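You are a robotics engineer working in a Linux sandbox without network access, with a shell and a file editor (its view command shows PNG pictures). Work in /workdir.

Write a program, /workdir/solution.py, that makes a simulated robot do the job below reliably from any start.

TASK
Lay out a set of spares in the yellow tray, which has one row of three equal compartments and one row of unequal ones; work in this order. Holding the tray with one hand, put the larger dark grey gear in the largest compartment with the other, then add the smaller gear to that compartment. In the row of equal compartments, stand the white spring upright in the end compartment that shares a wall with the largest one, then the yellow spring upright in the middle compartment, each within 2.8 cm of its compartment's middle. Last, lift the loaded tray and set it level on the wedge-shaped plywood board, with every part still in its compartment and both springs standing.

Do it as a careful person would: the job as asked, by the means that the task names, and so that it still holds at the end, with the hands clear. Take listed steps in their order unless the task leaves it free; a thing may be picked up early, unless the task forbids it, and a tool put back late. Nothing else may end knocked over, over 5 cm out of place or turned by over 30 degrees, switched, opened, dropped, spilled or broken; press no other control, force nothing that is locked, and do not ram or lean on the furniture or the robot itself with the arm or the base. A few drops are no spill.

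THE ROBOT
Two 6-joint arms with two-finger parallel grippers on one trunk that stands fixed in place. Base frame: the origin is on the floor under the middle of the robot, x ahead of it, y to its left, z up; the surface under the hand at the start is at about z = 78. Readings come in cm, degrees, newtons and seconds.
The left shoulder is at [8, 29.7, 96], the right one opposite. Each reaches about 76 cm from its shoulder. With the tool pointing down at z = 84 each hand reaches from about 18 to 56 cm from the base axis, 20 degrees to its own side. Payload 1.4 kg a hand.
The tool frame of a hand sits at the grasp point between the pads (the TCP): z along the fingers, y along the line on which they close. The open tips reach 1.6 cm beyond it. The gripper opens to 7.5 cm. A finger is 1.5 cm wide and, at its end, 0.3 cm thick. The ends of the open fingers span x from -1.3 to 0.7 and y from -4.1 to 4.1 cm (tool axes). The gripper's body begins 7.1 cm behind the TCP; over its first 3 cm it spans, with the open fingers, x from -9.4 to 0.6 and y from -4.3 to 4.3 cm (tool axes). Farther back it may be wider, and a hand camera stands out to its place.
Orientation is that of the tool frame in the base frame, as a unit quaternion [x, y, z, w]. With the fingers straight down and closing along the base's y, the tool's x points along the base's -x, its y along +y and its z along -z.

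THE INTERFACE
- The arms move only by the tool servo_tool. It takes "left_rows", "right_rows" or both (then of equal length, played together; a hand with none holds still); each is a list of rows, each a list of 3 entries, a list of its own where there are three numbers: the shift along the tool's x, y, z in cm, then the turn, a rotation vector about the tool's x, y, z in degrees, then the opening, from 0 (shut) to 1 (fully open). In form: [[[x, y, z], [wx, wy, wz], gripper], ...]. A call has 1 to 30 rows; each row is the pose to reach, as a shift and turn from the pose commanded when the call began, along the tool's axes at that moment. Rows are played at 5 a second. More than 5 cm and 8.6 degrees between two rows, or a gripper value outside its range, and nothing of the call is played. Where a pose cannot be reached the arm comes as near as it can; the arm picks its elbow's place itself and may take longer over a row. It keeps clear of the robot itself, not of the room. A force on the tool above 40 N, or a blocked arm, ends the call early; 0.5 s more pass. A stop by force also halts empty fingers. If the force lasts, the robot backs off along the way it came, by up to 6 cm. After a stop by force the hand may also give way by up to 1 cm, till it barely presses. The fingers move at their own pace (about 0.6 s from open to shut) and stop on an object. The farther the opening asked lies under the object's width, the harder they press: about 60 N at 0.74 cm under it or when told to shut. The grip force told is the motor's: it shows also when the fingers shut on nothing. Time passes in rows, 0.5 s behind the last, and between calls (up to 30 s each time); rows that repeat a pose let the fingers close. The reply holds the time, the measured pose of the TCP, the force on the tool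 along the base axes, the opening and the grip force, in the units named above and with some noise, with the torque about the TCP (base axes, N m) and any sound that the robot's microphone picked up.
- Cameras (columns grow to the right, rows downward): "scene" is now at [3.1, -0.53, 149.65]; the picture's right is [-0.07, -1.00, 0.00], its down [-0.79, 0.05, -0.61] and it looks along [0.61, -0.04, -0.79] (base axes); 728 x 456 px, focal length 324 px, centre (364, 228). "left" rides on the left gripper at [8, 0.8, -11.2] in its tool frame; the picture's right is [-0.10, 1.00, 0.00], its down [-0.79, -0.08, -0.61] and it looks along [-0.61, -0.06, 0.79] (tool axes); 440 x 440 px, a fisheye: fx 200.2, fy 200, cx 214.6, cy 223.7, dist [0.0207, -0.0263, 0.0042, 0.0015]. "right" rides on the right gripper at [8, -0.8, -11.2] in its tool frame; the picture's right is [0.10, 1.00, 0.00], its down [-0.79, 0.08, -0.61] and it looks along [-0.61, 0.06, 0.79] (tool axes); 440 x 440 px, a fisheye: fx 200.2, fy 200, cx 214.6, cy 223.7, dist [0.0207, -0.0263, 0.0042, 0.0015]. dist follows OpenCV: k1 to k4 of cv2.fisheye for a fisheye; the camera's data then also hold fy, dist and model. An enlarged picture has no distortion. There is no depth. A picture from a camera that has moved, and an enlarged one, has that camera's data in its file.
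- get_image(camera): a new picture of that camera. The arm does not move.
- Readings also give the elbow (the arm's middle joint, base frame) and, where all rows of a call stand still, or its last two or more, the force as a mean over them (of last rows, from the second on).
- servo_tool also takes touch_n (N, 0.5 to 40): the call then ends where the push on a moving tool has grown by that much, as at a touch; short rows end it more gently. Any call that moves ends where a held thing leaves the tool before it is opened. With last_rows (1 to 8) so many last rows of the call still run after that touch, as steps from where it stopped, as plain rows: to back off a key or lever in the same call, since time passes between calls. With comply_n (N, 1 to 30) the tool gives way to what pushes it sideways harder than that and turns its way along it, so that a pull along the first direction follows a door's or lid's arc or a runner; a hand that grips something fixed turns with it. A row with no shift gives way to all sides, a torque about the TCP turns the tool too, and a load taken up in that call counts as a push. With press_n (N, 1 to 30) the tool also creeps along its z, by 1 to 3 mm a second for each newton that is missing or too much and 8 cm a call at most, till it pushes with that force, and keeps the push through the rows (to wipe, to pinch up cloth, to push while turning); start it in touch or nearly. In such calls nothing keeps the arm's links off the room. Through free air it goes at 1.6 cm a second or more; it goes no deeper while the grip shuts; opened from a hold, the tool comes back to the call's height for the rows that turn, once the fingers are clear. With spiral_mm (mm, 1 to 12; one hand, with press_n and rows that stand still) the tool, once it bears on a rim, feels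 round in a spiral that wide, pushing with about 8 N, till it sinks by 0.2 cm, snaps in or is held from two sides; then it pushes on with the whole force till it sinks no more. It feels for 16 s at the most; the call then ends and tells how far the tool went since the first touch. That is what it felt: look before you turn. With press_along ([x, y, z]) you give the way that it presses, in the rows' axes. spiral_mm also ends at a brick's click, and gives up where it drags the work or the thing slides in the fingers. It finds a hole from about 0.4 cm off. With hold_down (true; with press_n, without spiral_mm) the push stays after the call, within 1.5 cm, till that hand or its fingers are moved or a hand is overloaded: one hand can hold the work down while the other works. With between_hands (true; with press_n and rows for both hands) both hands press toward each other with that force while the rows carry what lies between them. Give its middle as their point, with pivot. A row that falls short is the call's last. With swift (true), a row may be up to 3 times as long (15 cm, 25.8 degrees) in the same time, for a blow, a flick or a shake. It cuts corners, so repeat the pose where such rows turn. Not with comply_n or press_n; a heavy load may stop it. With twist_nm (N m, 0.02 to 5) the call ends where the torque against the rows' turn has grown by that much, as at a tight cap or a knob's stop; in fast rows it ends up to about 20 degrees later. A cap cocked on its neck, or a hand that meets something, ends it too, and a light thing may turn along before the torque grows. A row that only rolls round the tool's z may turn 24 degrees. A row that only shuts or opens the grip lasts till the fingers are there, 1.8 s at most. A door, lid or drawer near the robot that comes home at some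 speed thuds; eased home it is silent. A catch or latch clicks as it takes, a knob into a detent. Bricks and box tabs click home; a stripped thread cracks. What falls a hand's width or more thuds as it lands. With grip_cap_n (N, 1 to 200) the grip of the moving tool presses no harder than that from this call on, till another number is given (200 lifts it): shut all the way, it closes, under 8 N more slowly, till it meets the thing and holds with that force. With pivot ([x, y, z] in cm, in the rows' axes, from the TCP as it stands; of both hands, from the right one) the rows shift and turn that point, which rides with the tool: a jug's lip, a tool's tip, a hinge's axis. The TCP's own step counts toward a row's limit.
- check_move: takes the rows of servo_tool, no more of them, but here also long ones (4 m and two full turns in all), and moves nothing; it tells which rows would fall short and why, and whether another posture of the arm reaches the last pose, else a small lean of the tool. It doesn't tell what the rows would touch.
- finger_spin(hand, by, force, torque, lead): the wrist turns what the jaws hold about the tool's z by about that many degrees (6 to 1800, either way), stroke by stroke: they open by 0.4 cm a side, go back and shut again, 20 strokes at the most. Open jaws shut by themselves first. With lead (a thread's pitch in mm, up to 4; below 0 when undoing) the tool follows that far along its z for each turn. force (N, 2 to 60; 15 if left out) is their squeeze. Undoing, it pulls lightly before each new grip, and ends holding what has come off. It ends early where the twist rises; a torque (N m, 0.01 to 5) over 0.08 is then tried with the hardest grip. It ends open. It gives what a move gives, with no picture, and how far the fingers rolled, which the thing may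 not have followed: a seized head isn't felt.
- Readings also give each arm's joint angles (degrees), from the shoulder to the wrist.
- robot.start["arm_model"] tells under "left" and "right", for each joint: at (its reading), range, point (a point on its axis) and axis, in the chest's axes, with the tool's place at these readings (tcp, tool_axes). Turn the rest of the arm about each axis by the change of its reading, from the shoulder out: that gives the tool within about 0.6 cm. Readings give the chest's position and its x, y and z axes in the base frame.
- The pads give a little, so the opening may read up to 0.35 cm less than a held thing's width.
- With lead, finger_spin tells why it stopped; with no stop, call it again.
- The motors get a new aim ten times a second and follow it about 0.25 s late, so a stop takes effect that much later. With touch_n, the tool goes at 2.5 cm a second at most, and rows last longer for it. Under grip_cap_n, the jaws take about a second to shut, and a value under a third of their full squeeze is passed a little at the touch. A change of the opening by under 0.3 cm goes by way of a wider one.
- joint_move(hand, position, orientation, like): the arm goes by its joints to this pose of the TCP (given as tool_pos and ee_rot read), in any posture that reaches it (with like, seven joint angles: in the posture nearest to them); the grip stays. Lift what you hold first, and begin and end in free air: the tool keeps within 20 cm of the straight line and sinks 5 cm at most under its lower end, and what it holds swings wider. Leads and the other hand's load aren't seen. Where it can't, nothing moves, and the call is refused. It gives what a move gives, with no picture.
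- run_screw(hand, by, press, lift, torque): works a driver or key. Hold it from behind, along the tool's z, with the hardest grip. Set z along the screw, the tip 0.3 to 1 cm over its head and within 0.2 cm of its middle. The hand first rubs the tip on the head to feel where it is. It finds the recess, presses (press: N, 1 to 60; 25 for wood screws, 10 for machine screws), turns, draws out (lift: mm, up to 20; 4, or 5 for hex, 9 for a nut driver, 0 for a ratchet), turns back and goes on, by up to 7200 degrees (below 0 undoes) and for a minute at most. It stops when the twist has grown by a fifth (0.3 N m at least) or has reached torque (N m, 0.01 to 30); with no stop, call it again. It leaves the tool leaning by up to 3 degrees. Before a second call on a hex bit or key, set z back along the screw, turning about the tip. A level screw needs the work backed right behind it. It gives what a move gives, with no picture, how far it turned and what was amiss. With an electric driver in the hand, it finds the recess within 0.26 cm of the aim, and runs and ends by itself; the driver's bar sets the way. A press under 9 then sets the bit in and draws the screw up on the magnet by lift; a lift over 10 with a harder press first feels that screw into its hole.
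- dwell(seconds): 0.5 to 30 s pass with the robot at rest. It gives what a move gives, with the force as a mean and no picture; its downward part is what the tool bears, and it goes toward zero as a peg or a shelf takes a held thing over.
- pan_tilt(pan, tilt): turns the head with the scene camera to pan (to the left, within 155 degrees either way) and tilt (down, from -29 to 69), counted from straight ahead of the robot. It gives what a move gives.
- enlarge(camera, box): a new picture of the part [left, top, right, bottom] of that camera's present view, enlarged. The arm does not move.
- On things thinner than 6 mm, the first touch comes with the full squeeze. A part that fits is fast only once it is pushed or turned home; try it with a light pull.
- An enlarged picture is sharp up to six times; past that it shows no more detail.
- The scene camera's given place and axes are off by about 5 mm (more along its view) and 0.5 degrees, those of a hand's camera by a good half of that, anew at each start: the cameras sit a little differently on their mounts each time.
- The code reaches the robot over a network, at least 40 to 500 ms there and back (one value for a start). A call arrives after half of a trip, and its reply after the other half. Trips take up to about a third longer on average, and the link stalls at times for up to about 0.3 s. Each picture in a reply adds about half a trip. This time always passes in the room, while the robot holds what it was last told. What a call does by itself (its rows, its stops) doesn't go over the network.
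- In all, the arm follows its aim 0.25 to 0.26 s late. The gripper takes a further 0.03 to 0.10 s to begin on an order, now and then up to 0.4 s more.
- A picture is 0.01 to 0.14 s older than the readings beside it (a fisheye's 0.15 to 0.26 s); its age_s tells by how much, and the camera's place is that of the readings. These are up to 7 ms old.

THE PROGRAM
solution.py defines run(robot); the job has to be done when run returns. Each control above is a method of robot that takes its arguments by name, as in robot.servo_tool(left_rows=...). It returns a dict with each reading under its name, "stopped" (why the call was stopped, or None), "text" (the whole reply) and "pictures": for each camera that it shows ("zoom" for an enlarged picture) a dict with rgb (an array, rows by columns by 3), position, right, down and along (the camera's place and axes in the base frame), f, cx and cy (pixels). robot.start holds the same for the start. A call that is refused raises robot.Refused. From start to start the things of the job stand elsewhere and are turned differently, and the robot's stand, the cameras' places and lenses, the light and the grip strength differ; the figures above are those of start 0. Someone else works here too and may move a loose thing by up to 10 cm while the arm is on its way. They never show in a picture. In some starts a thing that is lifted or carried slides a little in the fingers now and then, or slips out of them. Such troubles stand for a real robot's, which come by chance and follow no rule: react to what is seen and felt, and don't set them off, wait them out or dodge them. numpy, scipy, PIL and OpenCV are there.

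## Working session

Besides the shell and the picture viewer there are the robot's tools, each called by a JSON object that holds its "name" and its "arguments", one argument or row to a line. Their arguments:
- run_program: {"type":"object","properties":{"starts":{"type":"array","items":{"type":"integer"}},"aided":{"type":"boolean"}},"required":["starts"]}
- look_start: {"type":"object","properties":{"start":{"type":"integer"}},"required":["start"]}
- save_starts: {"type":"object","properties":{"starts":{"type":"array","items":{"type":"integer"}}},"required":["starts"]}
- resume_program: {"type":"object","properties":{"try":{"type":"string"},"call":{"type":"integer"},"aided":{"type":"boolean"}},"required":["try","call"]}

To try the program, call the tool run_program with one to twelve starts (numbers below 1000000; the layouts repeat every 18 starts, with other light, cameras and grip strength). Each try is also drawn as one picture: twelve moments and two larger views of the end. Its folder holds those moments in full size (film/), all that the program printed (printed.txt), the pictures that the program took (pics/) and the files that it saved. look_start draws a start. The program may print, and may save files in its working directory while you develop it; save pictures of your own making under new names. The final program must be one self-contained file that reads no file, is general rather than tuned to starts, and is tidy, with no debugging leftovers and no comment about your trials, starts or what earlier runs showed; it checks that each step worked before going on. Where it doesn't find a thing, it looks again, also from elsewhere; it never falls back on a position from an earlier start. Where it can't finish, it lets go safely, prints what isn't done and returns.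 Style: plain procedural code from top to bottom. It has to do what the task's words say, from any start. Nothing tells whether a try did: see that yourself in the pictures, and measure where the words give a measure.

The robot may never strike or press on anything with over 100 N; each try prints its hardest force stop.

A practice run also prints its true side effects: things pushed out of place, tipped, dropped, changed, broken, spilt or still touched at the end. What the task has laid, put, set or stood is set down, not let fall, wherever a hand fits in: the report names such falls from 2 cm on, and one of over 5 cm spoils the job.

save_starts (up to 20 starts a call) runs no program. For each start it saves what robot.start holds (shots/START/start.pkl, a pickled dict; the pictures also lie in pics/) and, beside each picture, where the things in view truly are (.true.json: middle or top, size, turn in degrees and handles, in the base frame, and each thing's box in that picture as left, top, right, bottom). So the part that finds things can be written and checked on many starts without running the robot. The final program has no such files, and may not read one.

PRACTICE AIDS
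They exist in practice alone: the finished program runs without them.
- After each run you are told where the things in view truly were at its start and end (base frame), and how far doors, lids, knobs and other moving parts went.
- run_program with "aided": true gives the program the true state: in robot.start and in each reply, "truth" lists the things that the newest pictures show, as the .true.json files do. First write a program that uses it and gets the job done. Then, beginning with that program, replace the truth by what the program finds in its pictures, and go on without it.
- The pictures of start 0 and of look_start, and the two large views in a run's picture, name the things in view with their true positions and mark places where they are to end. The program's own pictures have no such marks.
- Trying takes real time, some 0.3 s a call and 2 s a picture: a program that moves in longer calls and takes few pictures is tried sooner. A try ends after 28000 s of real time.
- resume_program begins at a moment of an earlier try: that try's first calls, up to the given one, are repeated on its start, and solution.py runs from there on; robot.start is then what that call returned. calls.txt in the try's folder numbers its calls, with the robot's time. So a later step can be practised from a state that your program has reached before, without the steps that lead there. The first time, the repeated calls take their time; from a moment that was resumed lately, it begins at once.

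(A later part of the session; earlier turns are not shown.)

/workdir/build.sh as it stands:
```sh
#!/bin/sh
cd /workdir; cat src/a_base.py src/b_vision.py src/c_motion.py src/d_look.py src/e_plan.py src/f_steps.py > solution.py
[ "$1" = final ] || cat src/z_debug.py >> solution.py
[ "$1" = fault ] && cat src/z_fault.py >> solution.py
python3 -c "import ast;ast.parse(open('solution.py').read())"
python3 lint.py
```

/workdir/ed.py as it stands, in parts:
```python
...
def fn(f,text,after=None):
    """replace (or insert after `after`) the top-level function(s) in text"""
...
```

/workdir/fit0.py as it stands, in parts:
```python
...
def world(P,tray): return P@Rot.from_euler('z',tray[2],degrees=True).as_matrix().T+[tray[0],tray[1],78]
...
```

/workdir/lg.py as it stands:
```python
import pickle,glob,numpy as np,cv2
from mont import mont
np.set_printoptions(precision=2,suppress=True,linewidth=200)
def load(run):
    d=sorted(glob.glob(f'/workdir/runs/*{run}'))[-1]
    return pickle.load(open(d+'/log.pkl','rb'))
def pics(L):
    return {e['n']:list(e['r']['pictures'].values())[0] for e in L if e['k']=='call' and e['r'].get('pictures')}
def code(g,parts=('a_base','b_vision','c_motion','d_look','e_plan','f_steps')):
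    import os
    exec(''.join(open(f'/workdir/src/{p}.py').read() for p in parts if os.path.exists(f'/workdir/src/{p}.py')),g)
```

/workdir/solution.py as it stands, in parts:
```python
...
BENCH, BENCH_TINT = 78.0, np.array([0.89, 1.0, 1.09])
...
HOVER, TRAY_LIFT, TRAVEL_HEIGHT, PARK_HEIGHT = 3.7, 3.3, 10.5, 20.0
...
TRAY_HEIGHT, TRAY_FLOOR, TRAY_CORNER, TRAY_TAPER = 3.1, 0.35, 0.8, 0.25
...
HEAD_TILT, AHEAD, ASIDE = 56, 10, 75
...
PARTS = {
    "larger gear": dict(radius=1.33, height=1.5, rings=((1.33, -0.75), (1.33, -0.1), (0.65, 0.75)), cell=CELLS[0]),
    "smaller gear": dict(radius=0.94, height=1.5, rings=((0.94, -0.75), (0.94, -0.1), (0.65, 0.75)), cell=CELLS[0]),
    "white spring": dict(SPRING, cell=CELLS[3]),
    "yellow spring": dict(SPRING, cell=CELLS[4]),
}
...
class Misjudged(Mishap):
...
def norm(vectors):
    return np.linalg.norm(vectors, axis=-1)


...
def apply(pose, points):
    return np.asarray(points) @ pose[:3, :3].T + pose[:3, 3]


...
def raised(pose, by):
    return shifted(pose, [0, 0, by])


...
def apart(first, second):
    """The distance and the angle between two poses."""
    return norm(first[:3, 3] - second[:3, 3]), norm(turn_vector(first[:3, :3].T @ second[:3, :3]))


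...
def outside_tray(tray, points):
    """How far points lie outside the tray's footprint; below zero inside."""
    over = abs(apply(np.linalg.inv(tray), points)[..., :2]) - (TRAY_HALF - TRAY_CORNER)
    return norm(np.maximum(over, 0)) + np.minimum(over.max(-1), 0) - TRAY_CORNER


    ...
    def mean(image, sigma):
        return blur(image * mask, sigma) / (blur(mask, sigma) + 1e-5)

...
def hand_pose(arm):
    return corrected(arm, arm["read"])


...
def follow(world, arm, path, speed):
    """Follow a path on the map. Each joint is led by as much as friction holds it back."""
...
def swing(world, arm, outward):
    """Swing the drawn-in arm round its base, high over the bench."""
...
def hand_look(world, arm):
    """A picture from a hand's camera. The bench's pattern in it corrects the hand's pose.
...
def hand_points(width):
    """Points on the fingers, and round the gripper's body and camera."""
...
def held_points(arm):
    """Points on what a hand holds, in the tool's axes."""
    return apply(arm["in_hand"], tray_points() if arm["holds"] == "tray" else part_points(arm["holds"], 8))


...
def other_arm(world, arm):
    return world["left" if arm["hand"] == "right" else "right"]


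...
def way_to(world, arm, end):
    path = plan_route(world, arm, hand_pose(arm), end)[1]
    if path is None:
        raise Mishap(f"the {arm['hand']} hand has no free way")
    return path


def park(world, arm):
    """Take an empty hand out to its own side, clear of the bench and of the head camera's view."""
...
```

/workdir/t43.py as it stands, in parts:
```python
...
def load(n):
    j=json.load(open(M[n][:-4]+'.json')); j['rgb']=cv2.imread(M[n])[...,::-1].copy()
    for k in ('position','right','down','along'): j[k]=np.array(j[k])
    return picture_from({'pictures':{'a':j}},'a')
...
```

```bash
cd /workdir && cat > t44.py <<'EOF'
import glob,pickle,sys
from solution import *
R=[]
for d in sorted(sum((glob.glob(f'runs/{p}_*') for p in sys.argv[1:]),[])):
    L=pickle.load(open(d+'/log.pkl','rb'))
    for i,e in enumerate(L):
        if e['k']=='out' and e['name']=='hover' and e['state'][e['a'][1]]['holds'] in PARTS:
            h=e['a'][1];aim=raised(e['a'][2],HOVER);a=e['state'][h]
            s=next(x for x in L[i::-1] if x['k']=='in' and x['name']=='hover')['state'][h]
            n=next((x for x in L[i:] if x['k']=='out' and x['name']=='hand_look'),None)
            if n is None or outside_tray(e['state']['tray'],aim[:3,3])>0: continue
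            b=n['state'][h];low=lambda a:apply(hand_pose(a),np.vstack([held_points(a),hand_points(a['width'])]))[:,2].min()-BENCH-TRAY_HEIGHT
            R.append((low(b),low(s),(hand_pose(a)-aim)[2,3],(hand_pose(b)-hand_pose(a))[2,3],norm((hand_pose(a)-aim)[:2,3]),d[5:]+':'+str(e['n'])+a['holds'][0]))
R.sort();A=np.array([r[:5] for r in R]);print(len(R))
for k,n in enumerate(['clearance at end','clearance at start','z miss by readings','z change by sight','xy miss']): print(n,np.percentile(A[:,k],[0,5,25,50,75,95,100]).round(2))
for r in R[:5]: print(np.round(r[:5],2),r[5])
EOF
python3 t44.py 023 033 035
```

```text
80
clearance at end [-0.14  0.41  0.77  1.01  1.19  1.48  1.85]
clearance at start [0.25 0.43 0.72 0.96 1.11 1.32 2.28]
z miss by readings [-0.83 -0.42 -0.11  0.27  0.43  0.56  0.81]
z change by sight [-0.39 -0.32 -0.22 -0.14 -0.08  0.12  0.52]
xy miss [0.03 0.06 0.13 0.21 0.28 0.39 0.72]
[-0.14  1.2  -0.83 -0.24  0.21] 035_start500006:157w
[ 0.26  0.95 -0.29 -0.39  0.21] 023_start39:146w
[ 0.39  2.28 -0.51 -0.02  0.29] 023_start38:191w
[ 0.4   0.25 -0.45 -0.06  0.49] 023_start38:155s
[ 0.41  1.25 -0.4  -0.13  0.25] 033_start194:130w
```

```bash
cd /workdir && python3 - <<'EOF'
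from ed import *
fn('f_steps','''
def travel(world, arm, end, speed=14.0):
    """Take a hand to a pose. An idle other hand makes way first.

    A part is carried low and the arm may sag, so short of the tray's rim the hand is brought back onto its path.
    """
    if not other_arm(world, arm)["holds"]:
        park(world, other_arm(world, arm))
    if arm["parked"]:
        swing(world, arm, AHEAD)
    path = way_to(world, arm, end)
    halt = np.argmax(outside_tray(world["tray"], path[1:, :3, 3]) < 2.5)
    if arm["holds"] and apart(path[0], path[halt])[0] > 1.5:
        follow(world, arm, path[:halt + 1], speed)
        hand_look(world, arm)
        path = [hand_pose(arm), *path[halt:]]
    follow(world, arm, path, speed)
''')
EOF
./build.sh
cat > t45.py <<'EOF'
"""per start: how far short vertical descents end, by readings"""
import glob,pickle,sys
from solution import *
for d in sorted(sum((glob.glob(f'runs/{p}_*') for p in sys.argv[1:]),[])):
    L=pickle.load(open(d+'/log.pkl','rb'));R={'left':[],'right':[]}
    for i,e in enumerate(L):
        if e['k']=='in' and e['name']=='move': s=e['state']
        if e['k']=='out' and e['name']=='move':
            h=e['a'][1];dz=(e['a'][2]-hand_pose(s[h]))[2,3]
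            if abs(dz)>2.5: R[h].append((e['a'][2]-hand_pose(e['state'][h]))[2,3]*np.sign(dz))
    print(d[14:],*[f'{np.mean(R[h]):.2f}±{np.std(R[h]):.2f}' for h in R],end=' | ')
EOF
python3 t45.py 023 033 035
```

```text
36 0.12±0.22 0.12±0.30 | 37 0.36±0.41 0.15±0.41 | 38 0.30±0.83 0.10±0.26 | 39 0.23±0.15 0.26±0.27 | 40 0.13±0.17 0.03±0.21 | 41 0.28±0.28 0.13±0.32 | 50 0.31±0.32 0.38±0.34 | 51 0.13±0.21 0.45±0.44 | 52 0.11±0.23 0.17±0.33 | 53 0.15±0.23 -0.02±0.29 | 119 0.19±0.26 0.16±0.21 | 123 0.25±0.27 0.19±0.29 | 123457 0.03±0.38 0.15±0.41 | 125 0.18±0.23 -0.03±0.26 | 154 0.15±0.17 0.04±0.14 | 170 0.01±0.35 0.28±0.12 | 194 0.21±0.27 0.21±0.28 | 202 0.07±0.12 0.02±0.11 | 210 0.18±0.29 0.09±0.26 | 500006 0.34±0.80 0.13±0.40 | 
```

{"name": "run_program", "arguments": {
  "starts": [500006,38,39,194,179,167],
  "aided": true
}}

```text
start 500006: the program ran to its end; ended at 369 s after 227 calls; force stops 0; side effects: none; picture: runs/036_start500006/film.png
truly, at the start (base frame, cm): pinion gear middle [58.9, -23.9, 78.7], turned 107.0 degrees; parts tray middle [48.9, -10.6, 79.5], turned -9.0 degrees; parts tray large compartment top [52.3, -14.4, 78.2], turned -9.0 degrees; pinion gear middle [64.4, 7.8, 78.7], turned -131.0 degrees; shock spring middle [59.9, 16.1, 80.2], turned -77.0 degrees; parts tray top [48.9, -10.6, 78.4], turned -9.0 degrees; shock spring middle [43.3, 6.8, 80.2], turned -152.0 degrees; plywood offcut middle [56.6, -43.1, 78.4], turned 3.0 degrees; insulating tape middle [51.0, 21.9, 78.9], turned -90.0 degrees
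truly, at the end (base frame, cm): pinion gear middle [57.2, -36.8, 79.9], turned 95.0 degrees; parts tray middle [57.2, -43.0, 80.3], turned 120.0 degrees; parts tray large compartment top [58.0, -38.0, 79.0], turned 120.0 degrees; pinion gear middle [59.3, -40.4, 79.9], turned -172.0 degrees; shock spring middle [51.7, -40.1, 81.4], turned -90.0 degrees; parts tray top [57.2, -43.0, 79.2], turned 120.0 degrees; shock spring middle [54.2, -44.6, 81.4], turned -166.0 degrees; plywood offcut middle [56.6, -43.1, 78.4], turned 3.0 degrees
truly, parts that move: motor fan rotor turns from 0 (shut) to 360 (open) degrees: 0 at the start, 0 to 0 on the way, 0 at the end; front left steering knuckle turns from -18 (shut) to 18 (open) degrees: 0 at the start, 0 to 0 on the way, 0 at the end; rear left body pad turns from -12 (shut) to 12 (open) degrees: -0 at the start, -0 to -0 on the way, -0 at the end; left battery strap turns from 0 (shut) to 100 (open) degrees: -0 at the start, -0 to -0 on the way, -0 at the end; front left wheel hub turns from 0 (shut) to 360 (open) degrees: -0 at the start, -0 to -0 on the way, -0 at the end; front left body pad turns from -12 (shut) to 12 (open) degrees: -0 at the start, -0 to -0 on the way, -0 at the end; rear left wheel hub turns from 0 (shut) to 360 (open) degrees: 0 at the start, 0 to 0 on the way, 0 at the end
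Looking again, as the tray is not where it should be.
Done: the loaded tray stands on the board.

start 38: the program ran to its end; ended at 348 s after 223 calls; force stops 0; side effects: none; picture: runs/036_start38/film.png
truly, at the start (base frame, cm): pinion gear middle [58.9, -23.9, 78.7], turned 107.0 degrees; parts tray middle [48.9, -10.6, 79.5], turned -9.0 degrees; parts tray large compartment top [52.3, -14.4, 78.2], turned -9.0 degrees; shock spring middle [59.9, 16.1, 80.2], turned -77.0 degrees; parts tray top [48.9, -10.6, 78.4], turned -9.0 degrees; shock spring middle [43.3, 6.8, 80.2], turned -152.0 degrees; plywood offcut middle [56.6, -43.1, 78.4], turned 3.0 degrees; insulating tape middle [51.0, 21.9, 78.9], turned -90.0 degrees
truly, at the end (base frame, cm): pinion gear middle [55.6, -37.3, 79.9], turned 101.0 degrees; parts tray middle [57.8, -43.1, 80.3], turned 140.0 degrees; parts tray large compartment top [56.9, -38.2, 79.0], turned 140.0 degrees; pinion gear middle [58.7, -39.7, 79.9], turned -153.0 degrees; shock spring middle [52.0, -42.3, 81.4], turned -102.0 degrees; parts tray top [57.8, -43.1, 79.2], turned 140.0 degrees; shock spring middle [56.1, -45.6, 81.4], turned -147.0 degrees; plywood offcut middle [56.6, -43.1, 78.4], turned 3.0 degrees
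truly, parts that move: front left steering knuckle turns from -18 (shut) to 18 (open) degrees: 0 at the start, 0 to 0 on the way, 0 at the end; motor fan rotor turns from 0 (shut) to 360 (open) degrees: 0 at the start, 0 to 0 on the way, 0 at the end; rear left wheel hub turns from 0 (shut) to 360 (open) degrees: 0 at the start, 0 to 0 on the way, 0 at the end; rear left body pad turns from -12 (shut) to 12 (open) degrees: -0 at the start, -0 to -0 on the way, -0 at the end; front left wheel hub turns from 0 (shut) to 360 (open) degrees: -0 at the start, -0 to -0 on the way, -0 at the end; front left body pad turns from -12 (shut) to 12 (open) degrees: -0 at the start, -0 to -0 on the way, -0 at the end; left battery strap turns from 0 (shut) to 100 (open) degrees: -0 at the start, -0 to -0 on the way, -0 at the end
Done: the loaded tray stands on the board.

start 39: the program ran to its end; ended at 412 s after 209 calls; force stops 0; side effects: none; picture: runs/036_start39/film.png
truly, at the start (base frame, cm): pinion gear middle [49.8, -26.7, 78.7], turned -73.0 degrees; parts tray middle [53.7, -9.1, 79.5], turned -117.0 degrees; parts tray large compartment top [49.1, -11.1, 78.2], turned -117.0 degrees; pinion gear middle [59.8, 11.5, 78.7], turned 72.0 degrees; shock spring middle [56.8, 20.8, 80.2], turned 149.0 degrees; parts tray top [53.7, -9.1, 78.4], turned -117.0 degrees; shock spring middle [52.8, 13.3, 80.2], turned 124.0 degrees; plywood offcut middle [55.9, -45.8, 78.4], turned 155.0 degrees; insulating tape middle [51.0, 30.6, 78.9], turned -90.0 degrees
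truly, at the end (base frame, cm): pinion gear middle [48.9, 4.9, 79.3], turned 108.0 degrees; parts tray middle [45.6, -0.5, 79.5], turned 100.0 degrees; parts tray large compartment top [48.1, 4.0, 78.2], turned 100.0 degrees; pinion gear middle [59.8, 11.5, 78.7], turned 72.0 degrees; shock spring middle [56.8, 20.8, 80.2], turned 149.0 degrees; parts tray top [45.6, -0.5, 78.4], turned 100.0 degrees; shock spring middle [52.8, 13.3, 80.2], turned 124.0 degrees; plywood offcut middle [55.9, -45.8, 78.4], turned 155.0 degrees; marker pen middle [47.0, -83.0, 78.9], turned -70.0 degrees
truly, parts that move: rear left body pad turns from -12 (shut) to 12 (open) degrees: -0 at the start, -0 to -0 on the way, -0 at the end; rear left wheel hub turns from 0 (shut) to 360 (open) degrees: 0 at the start, 0 to 0 on the way, 0 at the end; motor fan rotor turns from 0 (shut) to 360 (open) degrees: 0 at the start, 0 to 0 on the way, 0 at the end; front left wheel hub turns from 0 (shut) to 360 (open) degrees: -0 at the start, -0 to -0 on the way, -0 at the end; front left steering knuckle turns from -18 (shut) to 18 (open) degrees: 0 at the start, 0 to 0 on the way, 0 at the end
Looking again, as the tray has slipped out.
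Looking again, as the larger gear has slipped out.
Looking again, as the larger gear is not where it should be.
Looking again, as neither hand could take the larger gear.
Looking again, as neither hand could take the larger gear.
Looking again, as neither hand could take the larger gear.
Looking again, as neither hand could take the larger gear.
Looking again, as neither hand could take the larger gear.
Looking again, as neither hand could take the larger gear.
Looking again, as neither hand could take the larger gear.
Not done: the larger gear is not in its place; the smaller gear is not in its place; the white spring is not in its place; the yellow spring is not in its place; the tray is not on the board

start 194: the program ran to its end; ended at 399 s after 217 calls; force stops 0; side effects: none; picture: runs/036_start194/film.png
truly, at the start (base frame, cm): pinion gear middle [46.0, -7.6, 78.7], turned -90.0 degrees; parts tray middle [52.1, 4.0, 79.5], turned 18.0 degrees; parts tray large compartment top [56.8, 2.2, 78.2], turned 18.0 degrees; pinion gear middle [54.2, 33.6, 78.7], turned -26.0 degrees; shock spring middle [61.1, 32.5, 80.2], turned -100.0 degrees; parts tray top [52.1, 4.0, 78.4], turned 18.0 degrees; shock spring middle [45.9, 17.7, 80.2], turned -136.0 degrees; plywood offcut middle [43.0, -33.2, 78.4], turned 1.0 degrees; insulating tape middle [51.0, 42.6, 78.9], turned -90.0 degrees
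truly, at the end (base frame, cm): pinion gear middle [41.1, -27.1, 79.9], turned -97.0 degrees; parts tray middle [43.5, -33.1, 80.3], turned 140.0 degrees; parts tray large compartment top [42.5, -28.1, 79.0], turned 140.0 degrees; pinion gear middle [44.5, -29.9, 79.9], turned -66.0 degrees; shock spring middle [37.8, -32.4, 81.4], turned -146.0 degrees; parts tray top [43.5, -33.1, 79.2], turned 140.0 degrees; shock spring middle [41.5, -35.7, 81.4], turned -145.0 degrees; plywood offcut middle [43.1, -33.2, 78.4], turned 1.0 degrees
truly, parts that move: front left steering knuckle turns from -18 (shut) to 18 (open) degrees: 0 at the start, 0 to 0 on the way, 0 at the end; motor fan rotor turns from 0 (shut) to 360 (open) degrees: 0 at the start, 0 to 0 on the way, 0 at the end; front left wheel hub turns from 0 (shut) to 360 (open) degrees: -0 at the start, -0 to -0 on the way, -0 at the end; rear left wheel hub turns from 0 (shut) to 360 (open) degrees: 0 at the start, 0 to 0 on the way, 0 at the end; front left body pad turns from -12 (shut) to 12 (open) degrees: -0 at the start, -0 to -0 on the way, -0 at the end; rear left body pad turns from -12 (shut) to 12 (open) degrees: -0 at the start, -0 to -0 on the way, -0 at the end
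Done: the loaded tray stands on the board.

start 179: the program ran to its end; ended at 376 s after 217 calls; force stops 0; side effects: none; picture: runs/036_start179/film.png
truly, at the start (base frame, cm): pinion gear middle [55.4, -1.4, 78.7], turned -86.0 degrees; parts tray middle [43.0, 16.0, 79.5], turned 5.0 degrees; parts tray large compartment top [47.2, 13.1, 78.2], turned 5.0 degrees; pinion gear middle [59.3, 34.4, 78.7], turned -153.0 degrees; shock spring middle [55.1, 35.2, 80.2], turned 31.0 degrees; parts tray top [43.0, 16.0, 78.4], turned 5.0 degrees; shock spring middle [53.4, 30.4, 80.2], turned 48.0 degrees; plywood offcut middle [46.6, -26.3, 78.4], turned -7.0 degrees; insulating tape middle [46.0, 45.1, 78.9], turned -90.0 degrees
truly, at the end (base frame, cm): pinion gear middle [47.0, -20.1, 79.9], turned -115.0 degrees; parts tray middle [47.0, -26.3, 80.3], turned 120.0 degrees; parts tray large compartment top [47.9, -21.3, 79.0], turned 120.0 degrees; pinion gear middle [48.8, -23.5, 79.9], turned 157.0 degrees; shock spring middle [41.7, -23.7, 81.4], turned -45.0 degrees; parts tray top [47.0, -26.3, 79.2], turned 120.0 degrees; shock spring middle [44.6, -28.2, 81.4], turned 16.0 degrees; plywood offcut middle [46.6, -26.3, 78.4], turned -7.0 degrees; insulating tape middle [46.0, 45.1, 78.9], turned -90.0 degrees; marker pen middle [42.0, -88.0, 78.9], turned -70.0 degrees
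truly, parts that move: front left steering knuckle turns from -18 (shut) to 18 (open) degrees: 0 at the start, 0 to 0 on the way, 0 at the end; motor fan rotor turns from 0 (shut) to 360 (open) degrees: 0 at the start, 0 to 0 on the way, 0 at the end; front left body pad turns from -12 (shut) to 12 (open) degrees: -0 at the start, -0 to -0 on the way, -0 at the end; rear left wheel hub turns from 0 (shut) to 360 (open) degrees: 0 at the start, 0 to 0 on the way, 0 at the end; front left wheel hub turns from 0 (shut) to 360 (open) degrees: -0 at the start, -0 to -0 on the way, -0 at the end; left battery strap turns from 0 (shut) to 100 (open) degrees: -0 at the start, -0 to -0 on the way, -0 at the end; rear left body pad turns from -12 (shut) to 12 (open) degrees: -0 at the start, -0 to -0 on the way, -0 at the end
Done: the loaded tray stands on the board.

start 167: the program ran to its end; ended at 462 s after 251 calls; force stops 0; side effects: none; picture: runs/036_start167/film.png
truly, at the start (base frame, cm): pinion gear middle [51.0, -15.0, 78.7], turned -90.0 degrees; parts tray middle [53.8, -2.5, 79.5], turned 22.0 degrees; parts tray large compartment top [58.6, -4.1, 78.2], turned 22.0 degrees; pinion gear middle [62.4, 36.0, 78.7], turned 128.0 degrees; shock spring middle [54.9, 13.2, 80.2], turned -54.0 degrees; parts tray top [53.8, -2.5, 78.4], turned 22.0 degrees; shock spring middle [46.8, 27.0, 80.2], turned 51.0 degrees; plywood offcut middle [58.0, -34.5, 78.4], turned 158.0 degrees; insulating tape middle [56.0, 35.3, 78.9], turned -90.0 degrees
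truly, at the end (base frame, cm): pinion gear middle [60.5, -28.9, 79.9], turned -118.0 degrees; parts tray middle [57.4, -34.2, 80.3], turned 90.0 degrees; parts tray large compartment top [60.7, -30.4, 79.0], turned 90.0 degrees; pinion gear middle [61.2, -31.7, 79.9], turned 75.0 degrees; shock spring middle [54.0, -29.0, 81.4], turned -88.0 degrees; parts tray top [57.4, -34.2, 79.2], turned 90.0 degrees; shock spring middle [54.3, -34.5, 81.4], turned -3.0 degrees; plywood offcut middle [58.0, -34.5, 78.4], turned 158.0 degrees
truly, parts that move: motor fan rotor turns from 0 (shut) to 360 (open) degrees: 0 at the start, 0 to 0 on the way, 0 at the end; front left wheel hub turns from 0 (shut) to 360 (open) degrees: -0 at the start, -0 to -0 on the way, -0 at the end; rear left wheel hub turns from 0 (shut) to 360 (open) degrees: 0 at the start, 0 to 0 on the way, 0 at the end; front left steering knuckle turns from -18 (shut) to 18 (open) degrees: 0 at the start, 0 to 0 on the way, 0 at the end; left battery strap turns from 0 (shut) to 100 (open) degrees: -0 at the start, -0 to -0 on the way, -0 at the end; rear left body pad turns from -12 (shut) to 12 (open) degrees: -0 at the start, -0 to -0 on the way, -0 at the end
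Looking again, as the smaller gear is not where it should be.
Done: the loaded tray stands on the board.
```

```bash
cd /workdir && python3 rep.py 036 39 | head -150
```

```text
39 | Tr@23 76 55 74 51 w0.13 60 58 65 62 67 !44:the tray has slipped out') | Tr@52 96 88 w0.11 86 85 88 85 97 101 81 107 Lr@78 80 86 81 84 w2.54 > 95 Hr@107 86 73 w0.21 51 Ll@114 76 83 w2.54 > !125:the larger gear has slipped out') | Hr@139 80 76 w0.21 56 Ll@147 66 70 w2.58 > 78 0 !167:the larger gear is not where it should be') | !181:neither hand could take the larger gear') | !185:neither hand could take the larger gear') | !189:neither hand could take the larger gear') | !193:neither hand could take the larger gear') | !197:neither hand could take the larger gear') | !201:neither hand could take the larger gear') | !205:neither hand could take the larger gear') |
   => L(4.7,-4.2,t136) S(9.4,-16.1) a(19.0,-14.7) b(12.3,-9.5) T(28.5,-36.7,z1.5,t0)
```

```bash
cd /workdir && python3 t44.py 036; wc -l src/*.py; ls runs/036_start39; cat runs/036_start39/printed.txt | head -60
```

```text
21
clearance at end [0.52 0.7  0.87 1.03 1.19 1.27 1.28]
clearance at start [0.15 0.38 0.69 0.87 1.05 1.41 1.97]
z miss by readings [-0.22 -0.21  0.01  0.07  0.27  0.52  0.53]
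z change by sight [-0.28 -0.21 -0.12 -0.04 -0.01  0.24  0.27]
xy miss [0.04 0.08 0.11 0.11 0.16 0.3  0.44]
[ 0.52  0.94 -0.21 -0.21  0.11] 036_start167:201y
[ 0.7   1.41 -0.22 -0.01  0.11] 036_start500006:142w
[ 0.75  1.04 -0.09 -0.1   0.04] 036_start179:149w
[ 0.86  0.6  -0.06 -0.04  0.09] 036_start179:101l
[ 0.87  0.94  0.01 -0.07  0.11] 036_start194:147w
   218 src/a_base.py
   559 src/b_vision.py
   177 src/c_motion.py
   272 src/d_look.py
   316 src/e_plan.py
   352 src/f_steps.py
   124 src/probe.py
    23 src/probe2.py
    63 src/z_debug.py
    19 src/z_fault.py
  2123 total
calls.txt
film
film.png
log.pkl
pics
printed.txt
solution.py
Looking again, as the tray has slipped out.
Looking again, as the larger gear has slipped out.
Looking again, as the larger gear is not where it should be.
Looking again, as neither hand could take the larger gear.
Looking again, as neither hand could take the larger gear.
Looking again, as neither hand could take the larger gear.
Looking again, as neither hand could take the larger gear.
Looking again, as neither hand could take the larger gear.
Looking again, as neither hand could take the larger gear.
Looking again, as neither hand could take the larger gear.
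Not done: the larger gear is not in its place; the smaller gear is not in its place; the white spring is not in its place; the yellow spring is not in its place; the tray is not on the board
```

```bash
cd /workdir && cat src/a_base.py
```

```text
"""Lay out two gears and two springs in the yellow tray and set the tray on the plywood board.

The head camera maps the bench from above. Each hand camera is matched to the mottled pattern of that map,
which tells where the fingers truly are. Lengths are in cm, angles in degrees, poses are 4 x 4 matrices.
"""
from contextlib import suppress

import cv2
import numpy as np
from scipy import ndimage
from scipy.optimize import least_squares
from scipy.spatial.distance import cdist
from scipy.spatial.transform import Rotation

BENCH, BENCH_TINT = 78.0, np.array([0.89, 1.0, 1.09])
SIDE = {"left": 1, "right": -1}
FULL_OPEN, FINGERTIP = 7.5, 1.6
JOINT_LAG = np.array([0.22, 0.55, 0.6, 0.5, 0.25, 0.33])
JOINT_SPEEDS = np.array([28, 13, 20, 28, 28, 28])
LEAST_ELBOW_BEND, EASY_ELBOW_BEND = 27.0, 36.0
ROW_LIMITS = np.array([4.8, 8.3])
HOVER, TRAY_LIFT, TRAVEL_HEIGHT, PARK_HEIGHT = 3.7, 3.3, 10.5, 20.0
PART_GRIP, PINCH_OPENING, LEAST_WALL, LEAST_PART = 20, 2.0, 0.05, 0.5

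# The tray's frame: x along its length toward the largest compartment, y toward the equal row, z up from its foot.
TRAY_HALF = np.array([8.0, 6.4])
TRAY_HEIGHT, TRAY_FLOOR, TRAY_CORNER, TRAY_TAPER = 3.1, 0.35, 0.8, 0.25
CROSS_WALLS = [((2.6, 0), (2.6, 6.3)), ((-2.6, 0), (-2.6, 6.3)), ((0.1, -6.3), (0.1, 0)), ((-4.6, -6.3), (-4.6, 0))]
LONG_WALLS = [((-7.9, y), (7.9, y)) for y in (-6.3, 0, 6.3)]
END_WALLS = [((x, -6.3), (x, 6.3)) for x in (-7.9, 7.9)]
WALLS = np.array(CROSS_WALLS + LONG_WALLS + END_WALLS, float)
CELLS = np.array([((x0, -6.2), (x1, -0.1)) for x0, x1 in ((0.2, 7.8), (-4.5, 0.0), (-7.8, -4.7))]
                 + [((x0, 0.1), (x1, 6.2)) for x0, x1 in ((2.7, 7.8), (-2.5, 2.5), (-7.8, -2.7))])
# Where a wall can be pinched: x, y, the way it runs and how far it leans to the right of that way.
DRAFT = 4.5
PINCH_PLACES = ([(x, 6.15, 180, DRAFT) for x in (-5.1, 0, 5.1)] + [(x, -6.15, 0, DRAFT) for x in (-2.25, 2.6, 5.2)]
                + [(side * 7.75, y, side * 90, DRAFT) for side in (-1, 1) for y in (-3.1, 3.1)]
                + [(x, (y0 + y1) / 2, 90, 0) for (x, y0), (_, y1) in CROSS_WALLS] + [(5.1, 0, 0, 0)])
PINCH_HEIGHT = 1.3
LOADED_MIDDLE = np.array([1.8, -1.0, 0.0])
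BOARD_THICKNESS = 0.8
CLUTTER_HEIGHT, SEARCH_DEPTH, FREE_DEPTH = 3.0, 34.0, 41.0
HEAD_TILT, AHEAD, ASIDE = 56, 10, 75
TIP_BOX = [140, 160, 290, 310]
ARM_GAP, TRAY_MOVE_COST, ROUNDS = 1.2, 0.4, 10

# rings: (radius, height over the middle) of the circles that bound a part; cell: its compartment.
SPRING = dict(radius=1.05, height=4.5, rings=((1.05, -2.25), (1.05, 2.25)))
PARTS = {
    "larger gear": dict(radius=1.33, height=1.5, rings=((1.33, -0.75), (1.33, -0.1), (0.65, 0.75)), cell=CELLS[0]),
    "smaller gear": dict(radius=0.94, height=1.5, rings=((0.94, -0.75), (0.94, -0.1), (0.65, 0.75)), cell=CELLS[0]),
    "white spring": dict(SPRING, cell=CELLS[3]),
    "yellow spring": dict(SPRING, cell=CELLS[4]),
}
GEARS = ("larger gear", "smaller gear")
SPRINGS = ("white spring", "yellow spring")
# How a fallen part may rest: its lean, the range of headings that look different, and how far such a fit is trusted.
GEAR_FALLS = [(120, 360, 0.82), (180, 1, 0.82)]
SPRING_FALLS, AGAINST_A_WALL = [(90, 180, 0.82)], [(32, 360, 0.72), (48, 360, 0.72)]

# A finger in the tool's axes: z, x of its slanted edge, x of its straight edge, thickness.
FINGER = np.array([(1.6, -0.6, 0.6, 0.3), (0.0, -1.6, 0.6, 0.6), (-2.0, -3.4, 0.6, 1.3),
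                   (-4.2, -5.4, 0.6, 1.9), (-5.8, -9.4, 0.6, 2.3)])
# Balls (x, y, z, radius) round a hand, in the tool's axes, and round the wrist, in those of the arm's last link.
HAND_BALLS = np.array([(-0.5, 0, -0.5, 2.2), (-2, 0, -4, 3), (-7, 3, -8, 2.7), (-7, -3, -8, 2.7), (-2.3, 2.3, -8, 2.7),
                       (-2.3, -2.3, -8, 2.7), (-4.4, 0, -12.5, 3.6), (8.6, 0, -12, 2), (3.5, 0, -12, 1.5)])
HAND_CAMERA, HAND_VIEW = np.array([8.0, 0.0, -11.2]), np.array([-0.61, 0.0, 0.79])
WRIST_BALLS = np.array([(0, 0, 0, 4.2), (-5.3, 0, 0, 4.2), (0, 0, -7.4, 5.8), (3.5, 0, -10, 4.6), (9, 0, -14, 4.2)])
FOREARM_BALLS = np.array([(0.25, 4.0), (0.5, 4.0), (0.75, 4.0), (1.0, 4.5)])  # share of the way to the elbow, radius


class Mishap(Exception):
    """A step went wrong; it may work after another look."""


class Unseen(Mishap):
    """Something was not found."""


class Misjudged(Mishap):
    """Seen from nearby, a part lies otherwise than was planned for."""


# ---------------------------------------------------------------- geometry

def turn(vectors):
    shape = np.shape(vectors)
    return Rotation.from_rotvec(np.reshape(vectors, (-1, 3)), degrees=True).as_matrix().reshape(*shape, 3)


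def turn_vector(matrix):
    return Rotation.from_matrix(matrix).as_rotvec(degrees=True)


def wrap(angle):
    return (angle + 180) % 360 - 180


def norm(vectors):
    return np.linalg.norm(vectors, axis=-1)


def frame(position, rotation=np.eye(3)):
    pose = np.eye(4)
    pose[:3, :3], pose[:3, 3] = rotation, position
    return pose


def level_frame(x, y, yaw, z=BENCH):
    c, s = np.cos(np.radians(yaw)), np.sin(np.radians(yaw))
    return np.array([[c, -s, 0, x], [s, c, 0, y], [0, 0, 1, z], [0, 0, 0, 1]])


def yaw_of(pose):
    return np.degrees(np.arctan2(-pose[0, 1], pose[1, 1]))


def apply(pose, points):
    return np.asarray(points) @ pose[:3, :3].T + pose[:3, 3]


def apply_each(poses, points):
    return points @ np.swapaxes(poses[..., :3, :3], -1, -2) + poses[..., None, :3, 3]


def shifted(pose, by):
    return frame(by) @ pose


def raised(pose, by):
    return shifted(pose, [0, 0, by])


def nudge(change, pivot):
    """The rigid motion that turns by change[3:] about the pivot and then shifts by change[:3]."""
    rotation = turn(change[3:])
    return frame(pivot + change[:3] - rotation @ pivot, rotation)


def between(start, end, shares):
    """Poses at these shares of the way from start to end."""
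    poses = np.tile(np.eye(4), (len(shares), 1, 1))
    poses[:, :3, :3] = start[:3, :3] @ turn(np.outer(shares, turn_vector(start[:3, :3].T @ end[:3, :3])))
    poses[:, :3, 3] = start[:3, 3] + np.outer(shares, end[:3, 3] - start[:3, 3])
    return poses


def apart(first, second):
    """The distance and the angle between two poses."""
    return norm(first[:3, 3] - second[:3, 3]), norm(turn_vector(first[:3, :3].T @ second[:3, :3]))


def close_to(first, second, distance, angle):
    return all(np.array(apart(first, second)) < (distance, angle))


def lattice(*axes):
    return np.stack(np.meshgrid(*axes, indexing="ij"), -1).reshape(-1, len(axes))


def span(reach, step):
    count = int(round(reach / step))
    return np.arange(-count, count + 1) * step


def part_points(name, count=24):
    a = np.linspace(0, 2 * np.pi, count, endpoint=False)
    return np.vstack([np.stack([r * np.cos(a), r * np.sin(a), np.full(count, z)], 1) for r, z in PARTS[name]["rings"]])


def finger_corners(width, side, sections=FINGER):
    return np.array([(x, side * (width / 2 + t), z) for z, x0, x1, thick in sections
                     for x in (x0, x1) for t in (0, thick)])


def tray_rim(step):
    """Points round the tray's foot, counterclockwise, with their outward normals."""
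    corners = (TRAY_HALF - TRAY_CORNER) * [(1, -1), (1, 1), (-1, 1), (-1, -1), (1, -1)]
    rim = []
    for i, (first, last) in enumerate(zip(corners, corners[1:])):
        rim += [(*point, i) for point in np.linspace(first, last, int(norm(last - first) / step) + 1)]
        rim += [(*last, i + bend) for bend in np.linspace(0, 1, int(1 / step) + 3)[1:-1]]
    x, y, angles = np.transpose(rim) * [[1], [1], [np.pi / 2]]
    normals = np.stack([np.cos(angles), np.sin(angles), 0 * x], 1)
    return np.stack([x, y, 0 * x], 1) + TRAY_CORNER * normals, normals


def tray_points():
    return np.vstack([tray_rim(1.5)[0], lattice(span(6, 2), span(4, 2), [0])])


def outside_tray(tray, points):
    """How far points lie outside the tray's footprint; below zero inside."""
    over = abs(apply(np.linalg.inv(tray), points)[..., :2]) - (TRAY_HALF - TRAY_CORNER)
    return norm(np.maximum(over, 0)) + np.minimum(over.max(-1), 0) - TRAY_CORNER


def wall_room(bodies):
    """How far bodies, given as points in the tray's frame, keep from its walls; below zero if they cross one."""
    flat = bodies[..., None, :2]
    in_cells = np.minimum(flat - CELLS[:, 0], CELLS[:, 1] - flat).min(-1)
    beside = np.concatenate([in_cells, outside_tray(np.eye(4), bodies)[..., None]], -1)
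    return np.maximum(beside, bodies[..., 2:] - TRAY_HEIGHT).min(-2).max(-1)


def outside_board(corners, points):
    """How far points lie outside the board's outline; below zero inside."""
    sides = np.roll(corners, -1, 0) - corners
    normals = sides[:, ::-1] * [1, -1] / norm(sides)[:, None]
    normals *= np.sign(((corners - corners.mean(0)) * normals).sum(1, keepdims=True))
    return (points[..., :2] @ normals.T - (corners * normals).sum(1)).max(-1)


def board_middle(corners):
    """The middle of the board where it is widest."""
    first, last = corners[list(np.unravel_index(cdist(corners, corners).argmax(), (len(corners),) * 2))]
    across = corners @ ((last - first)[::-1] * [1, -1])
    return (corners[across.argmin()] + corners[across.argmax()]) / 2
```

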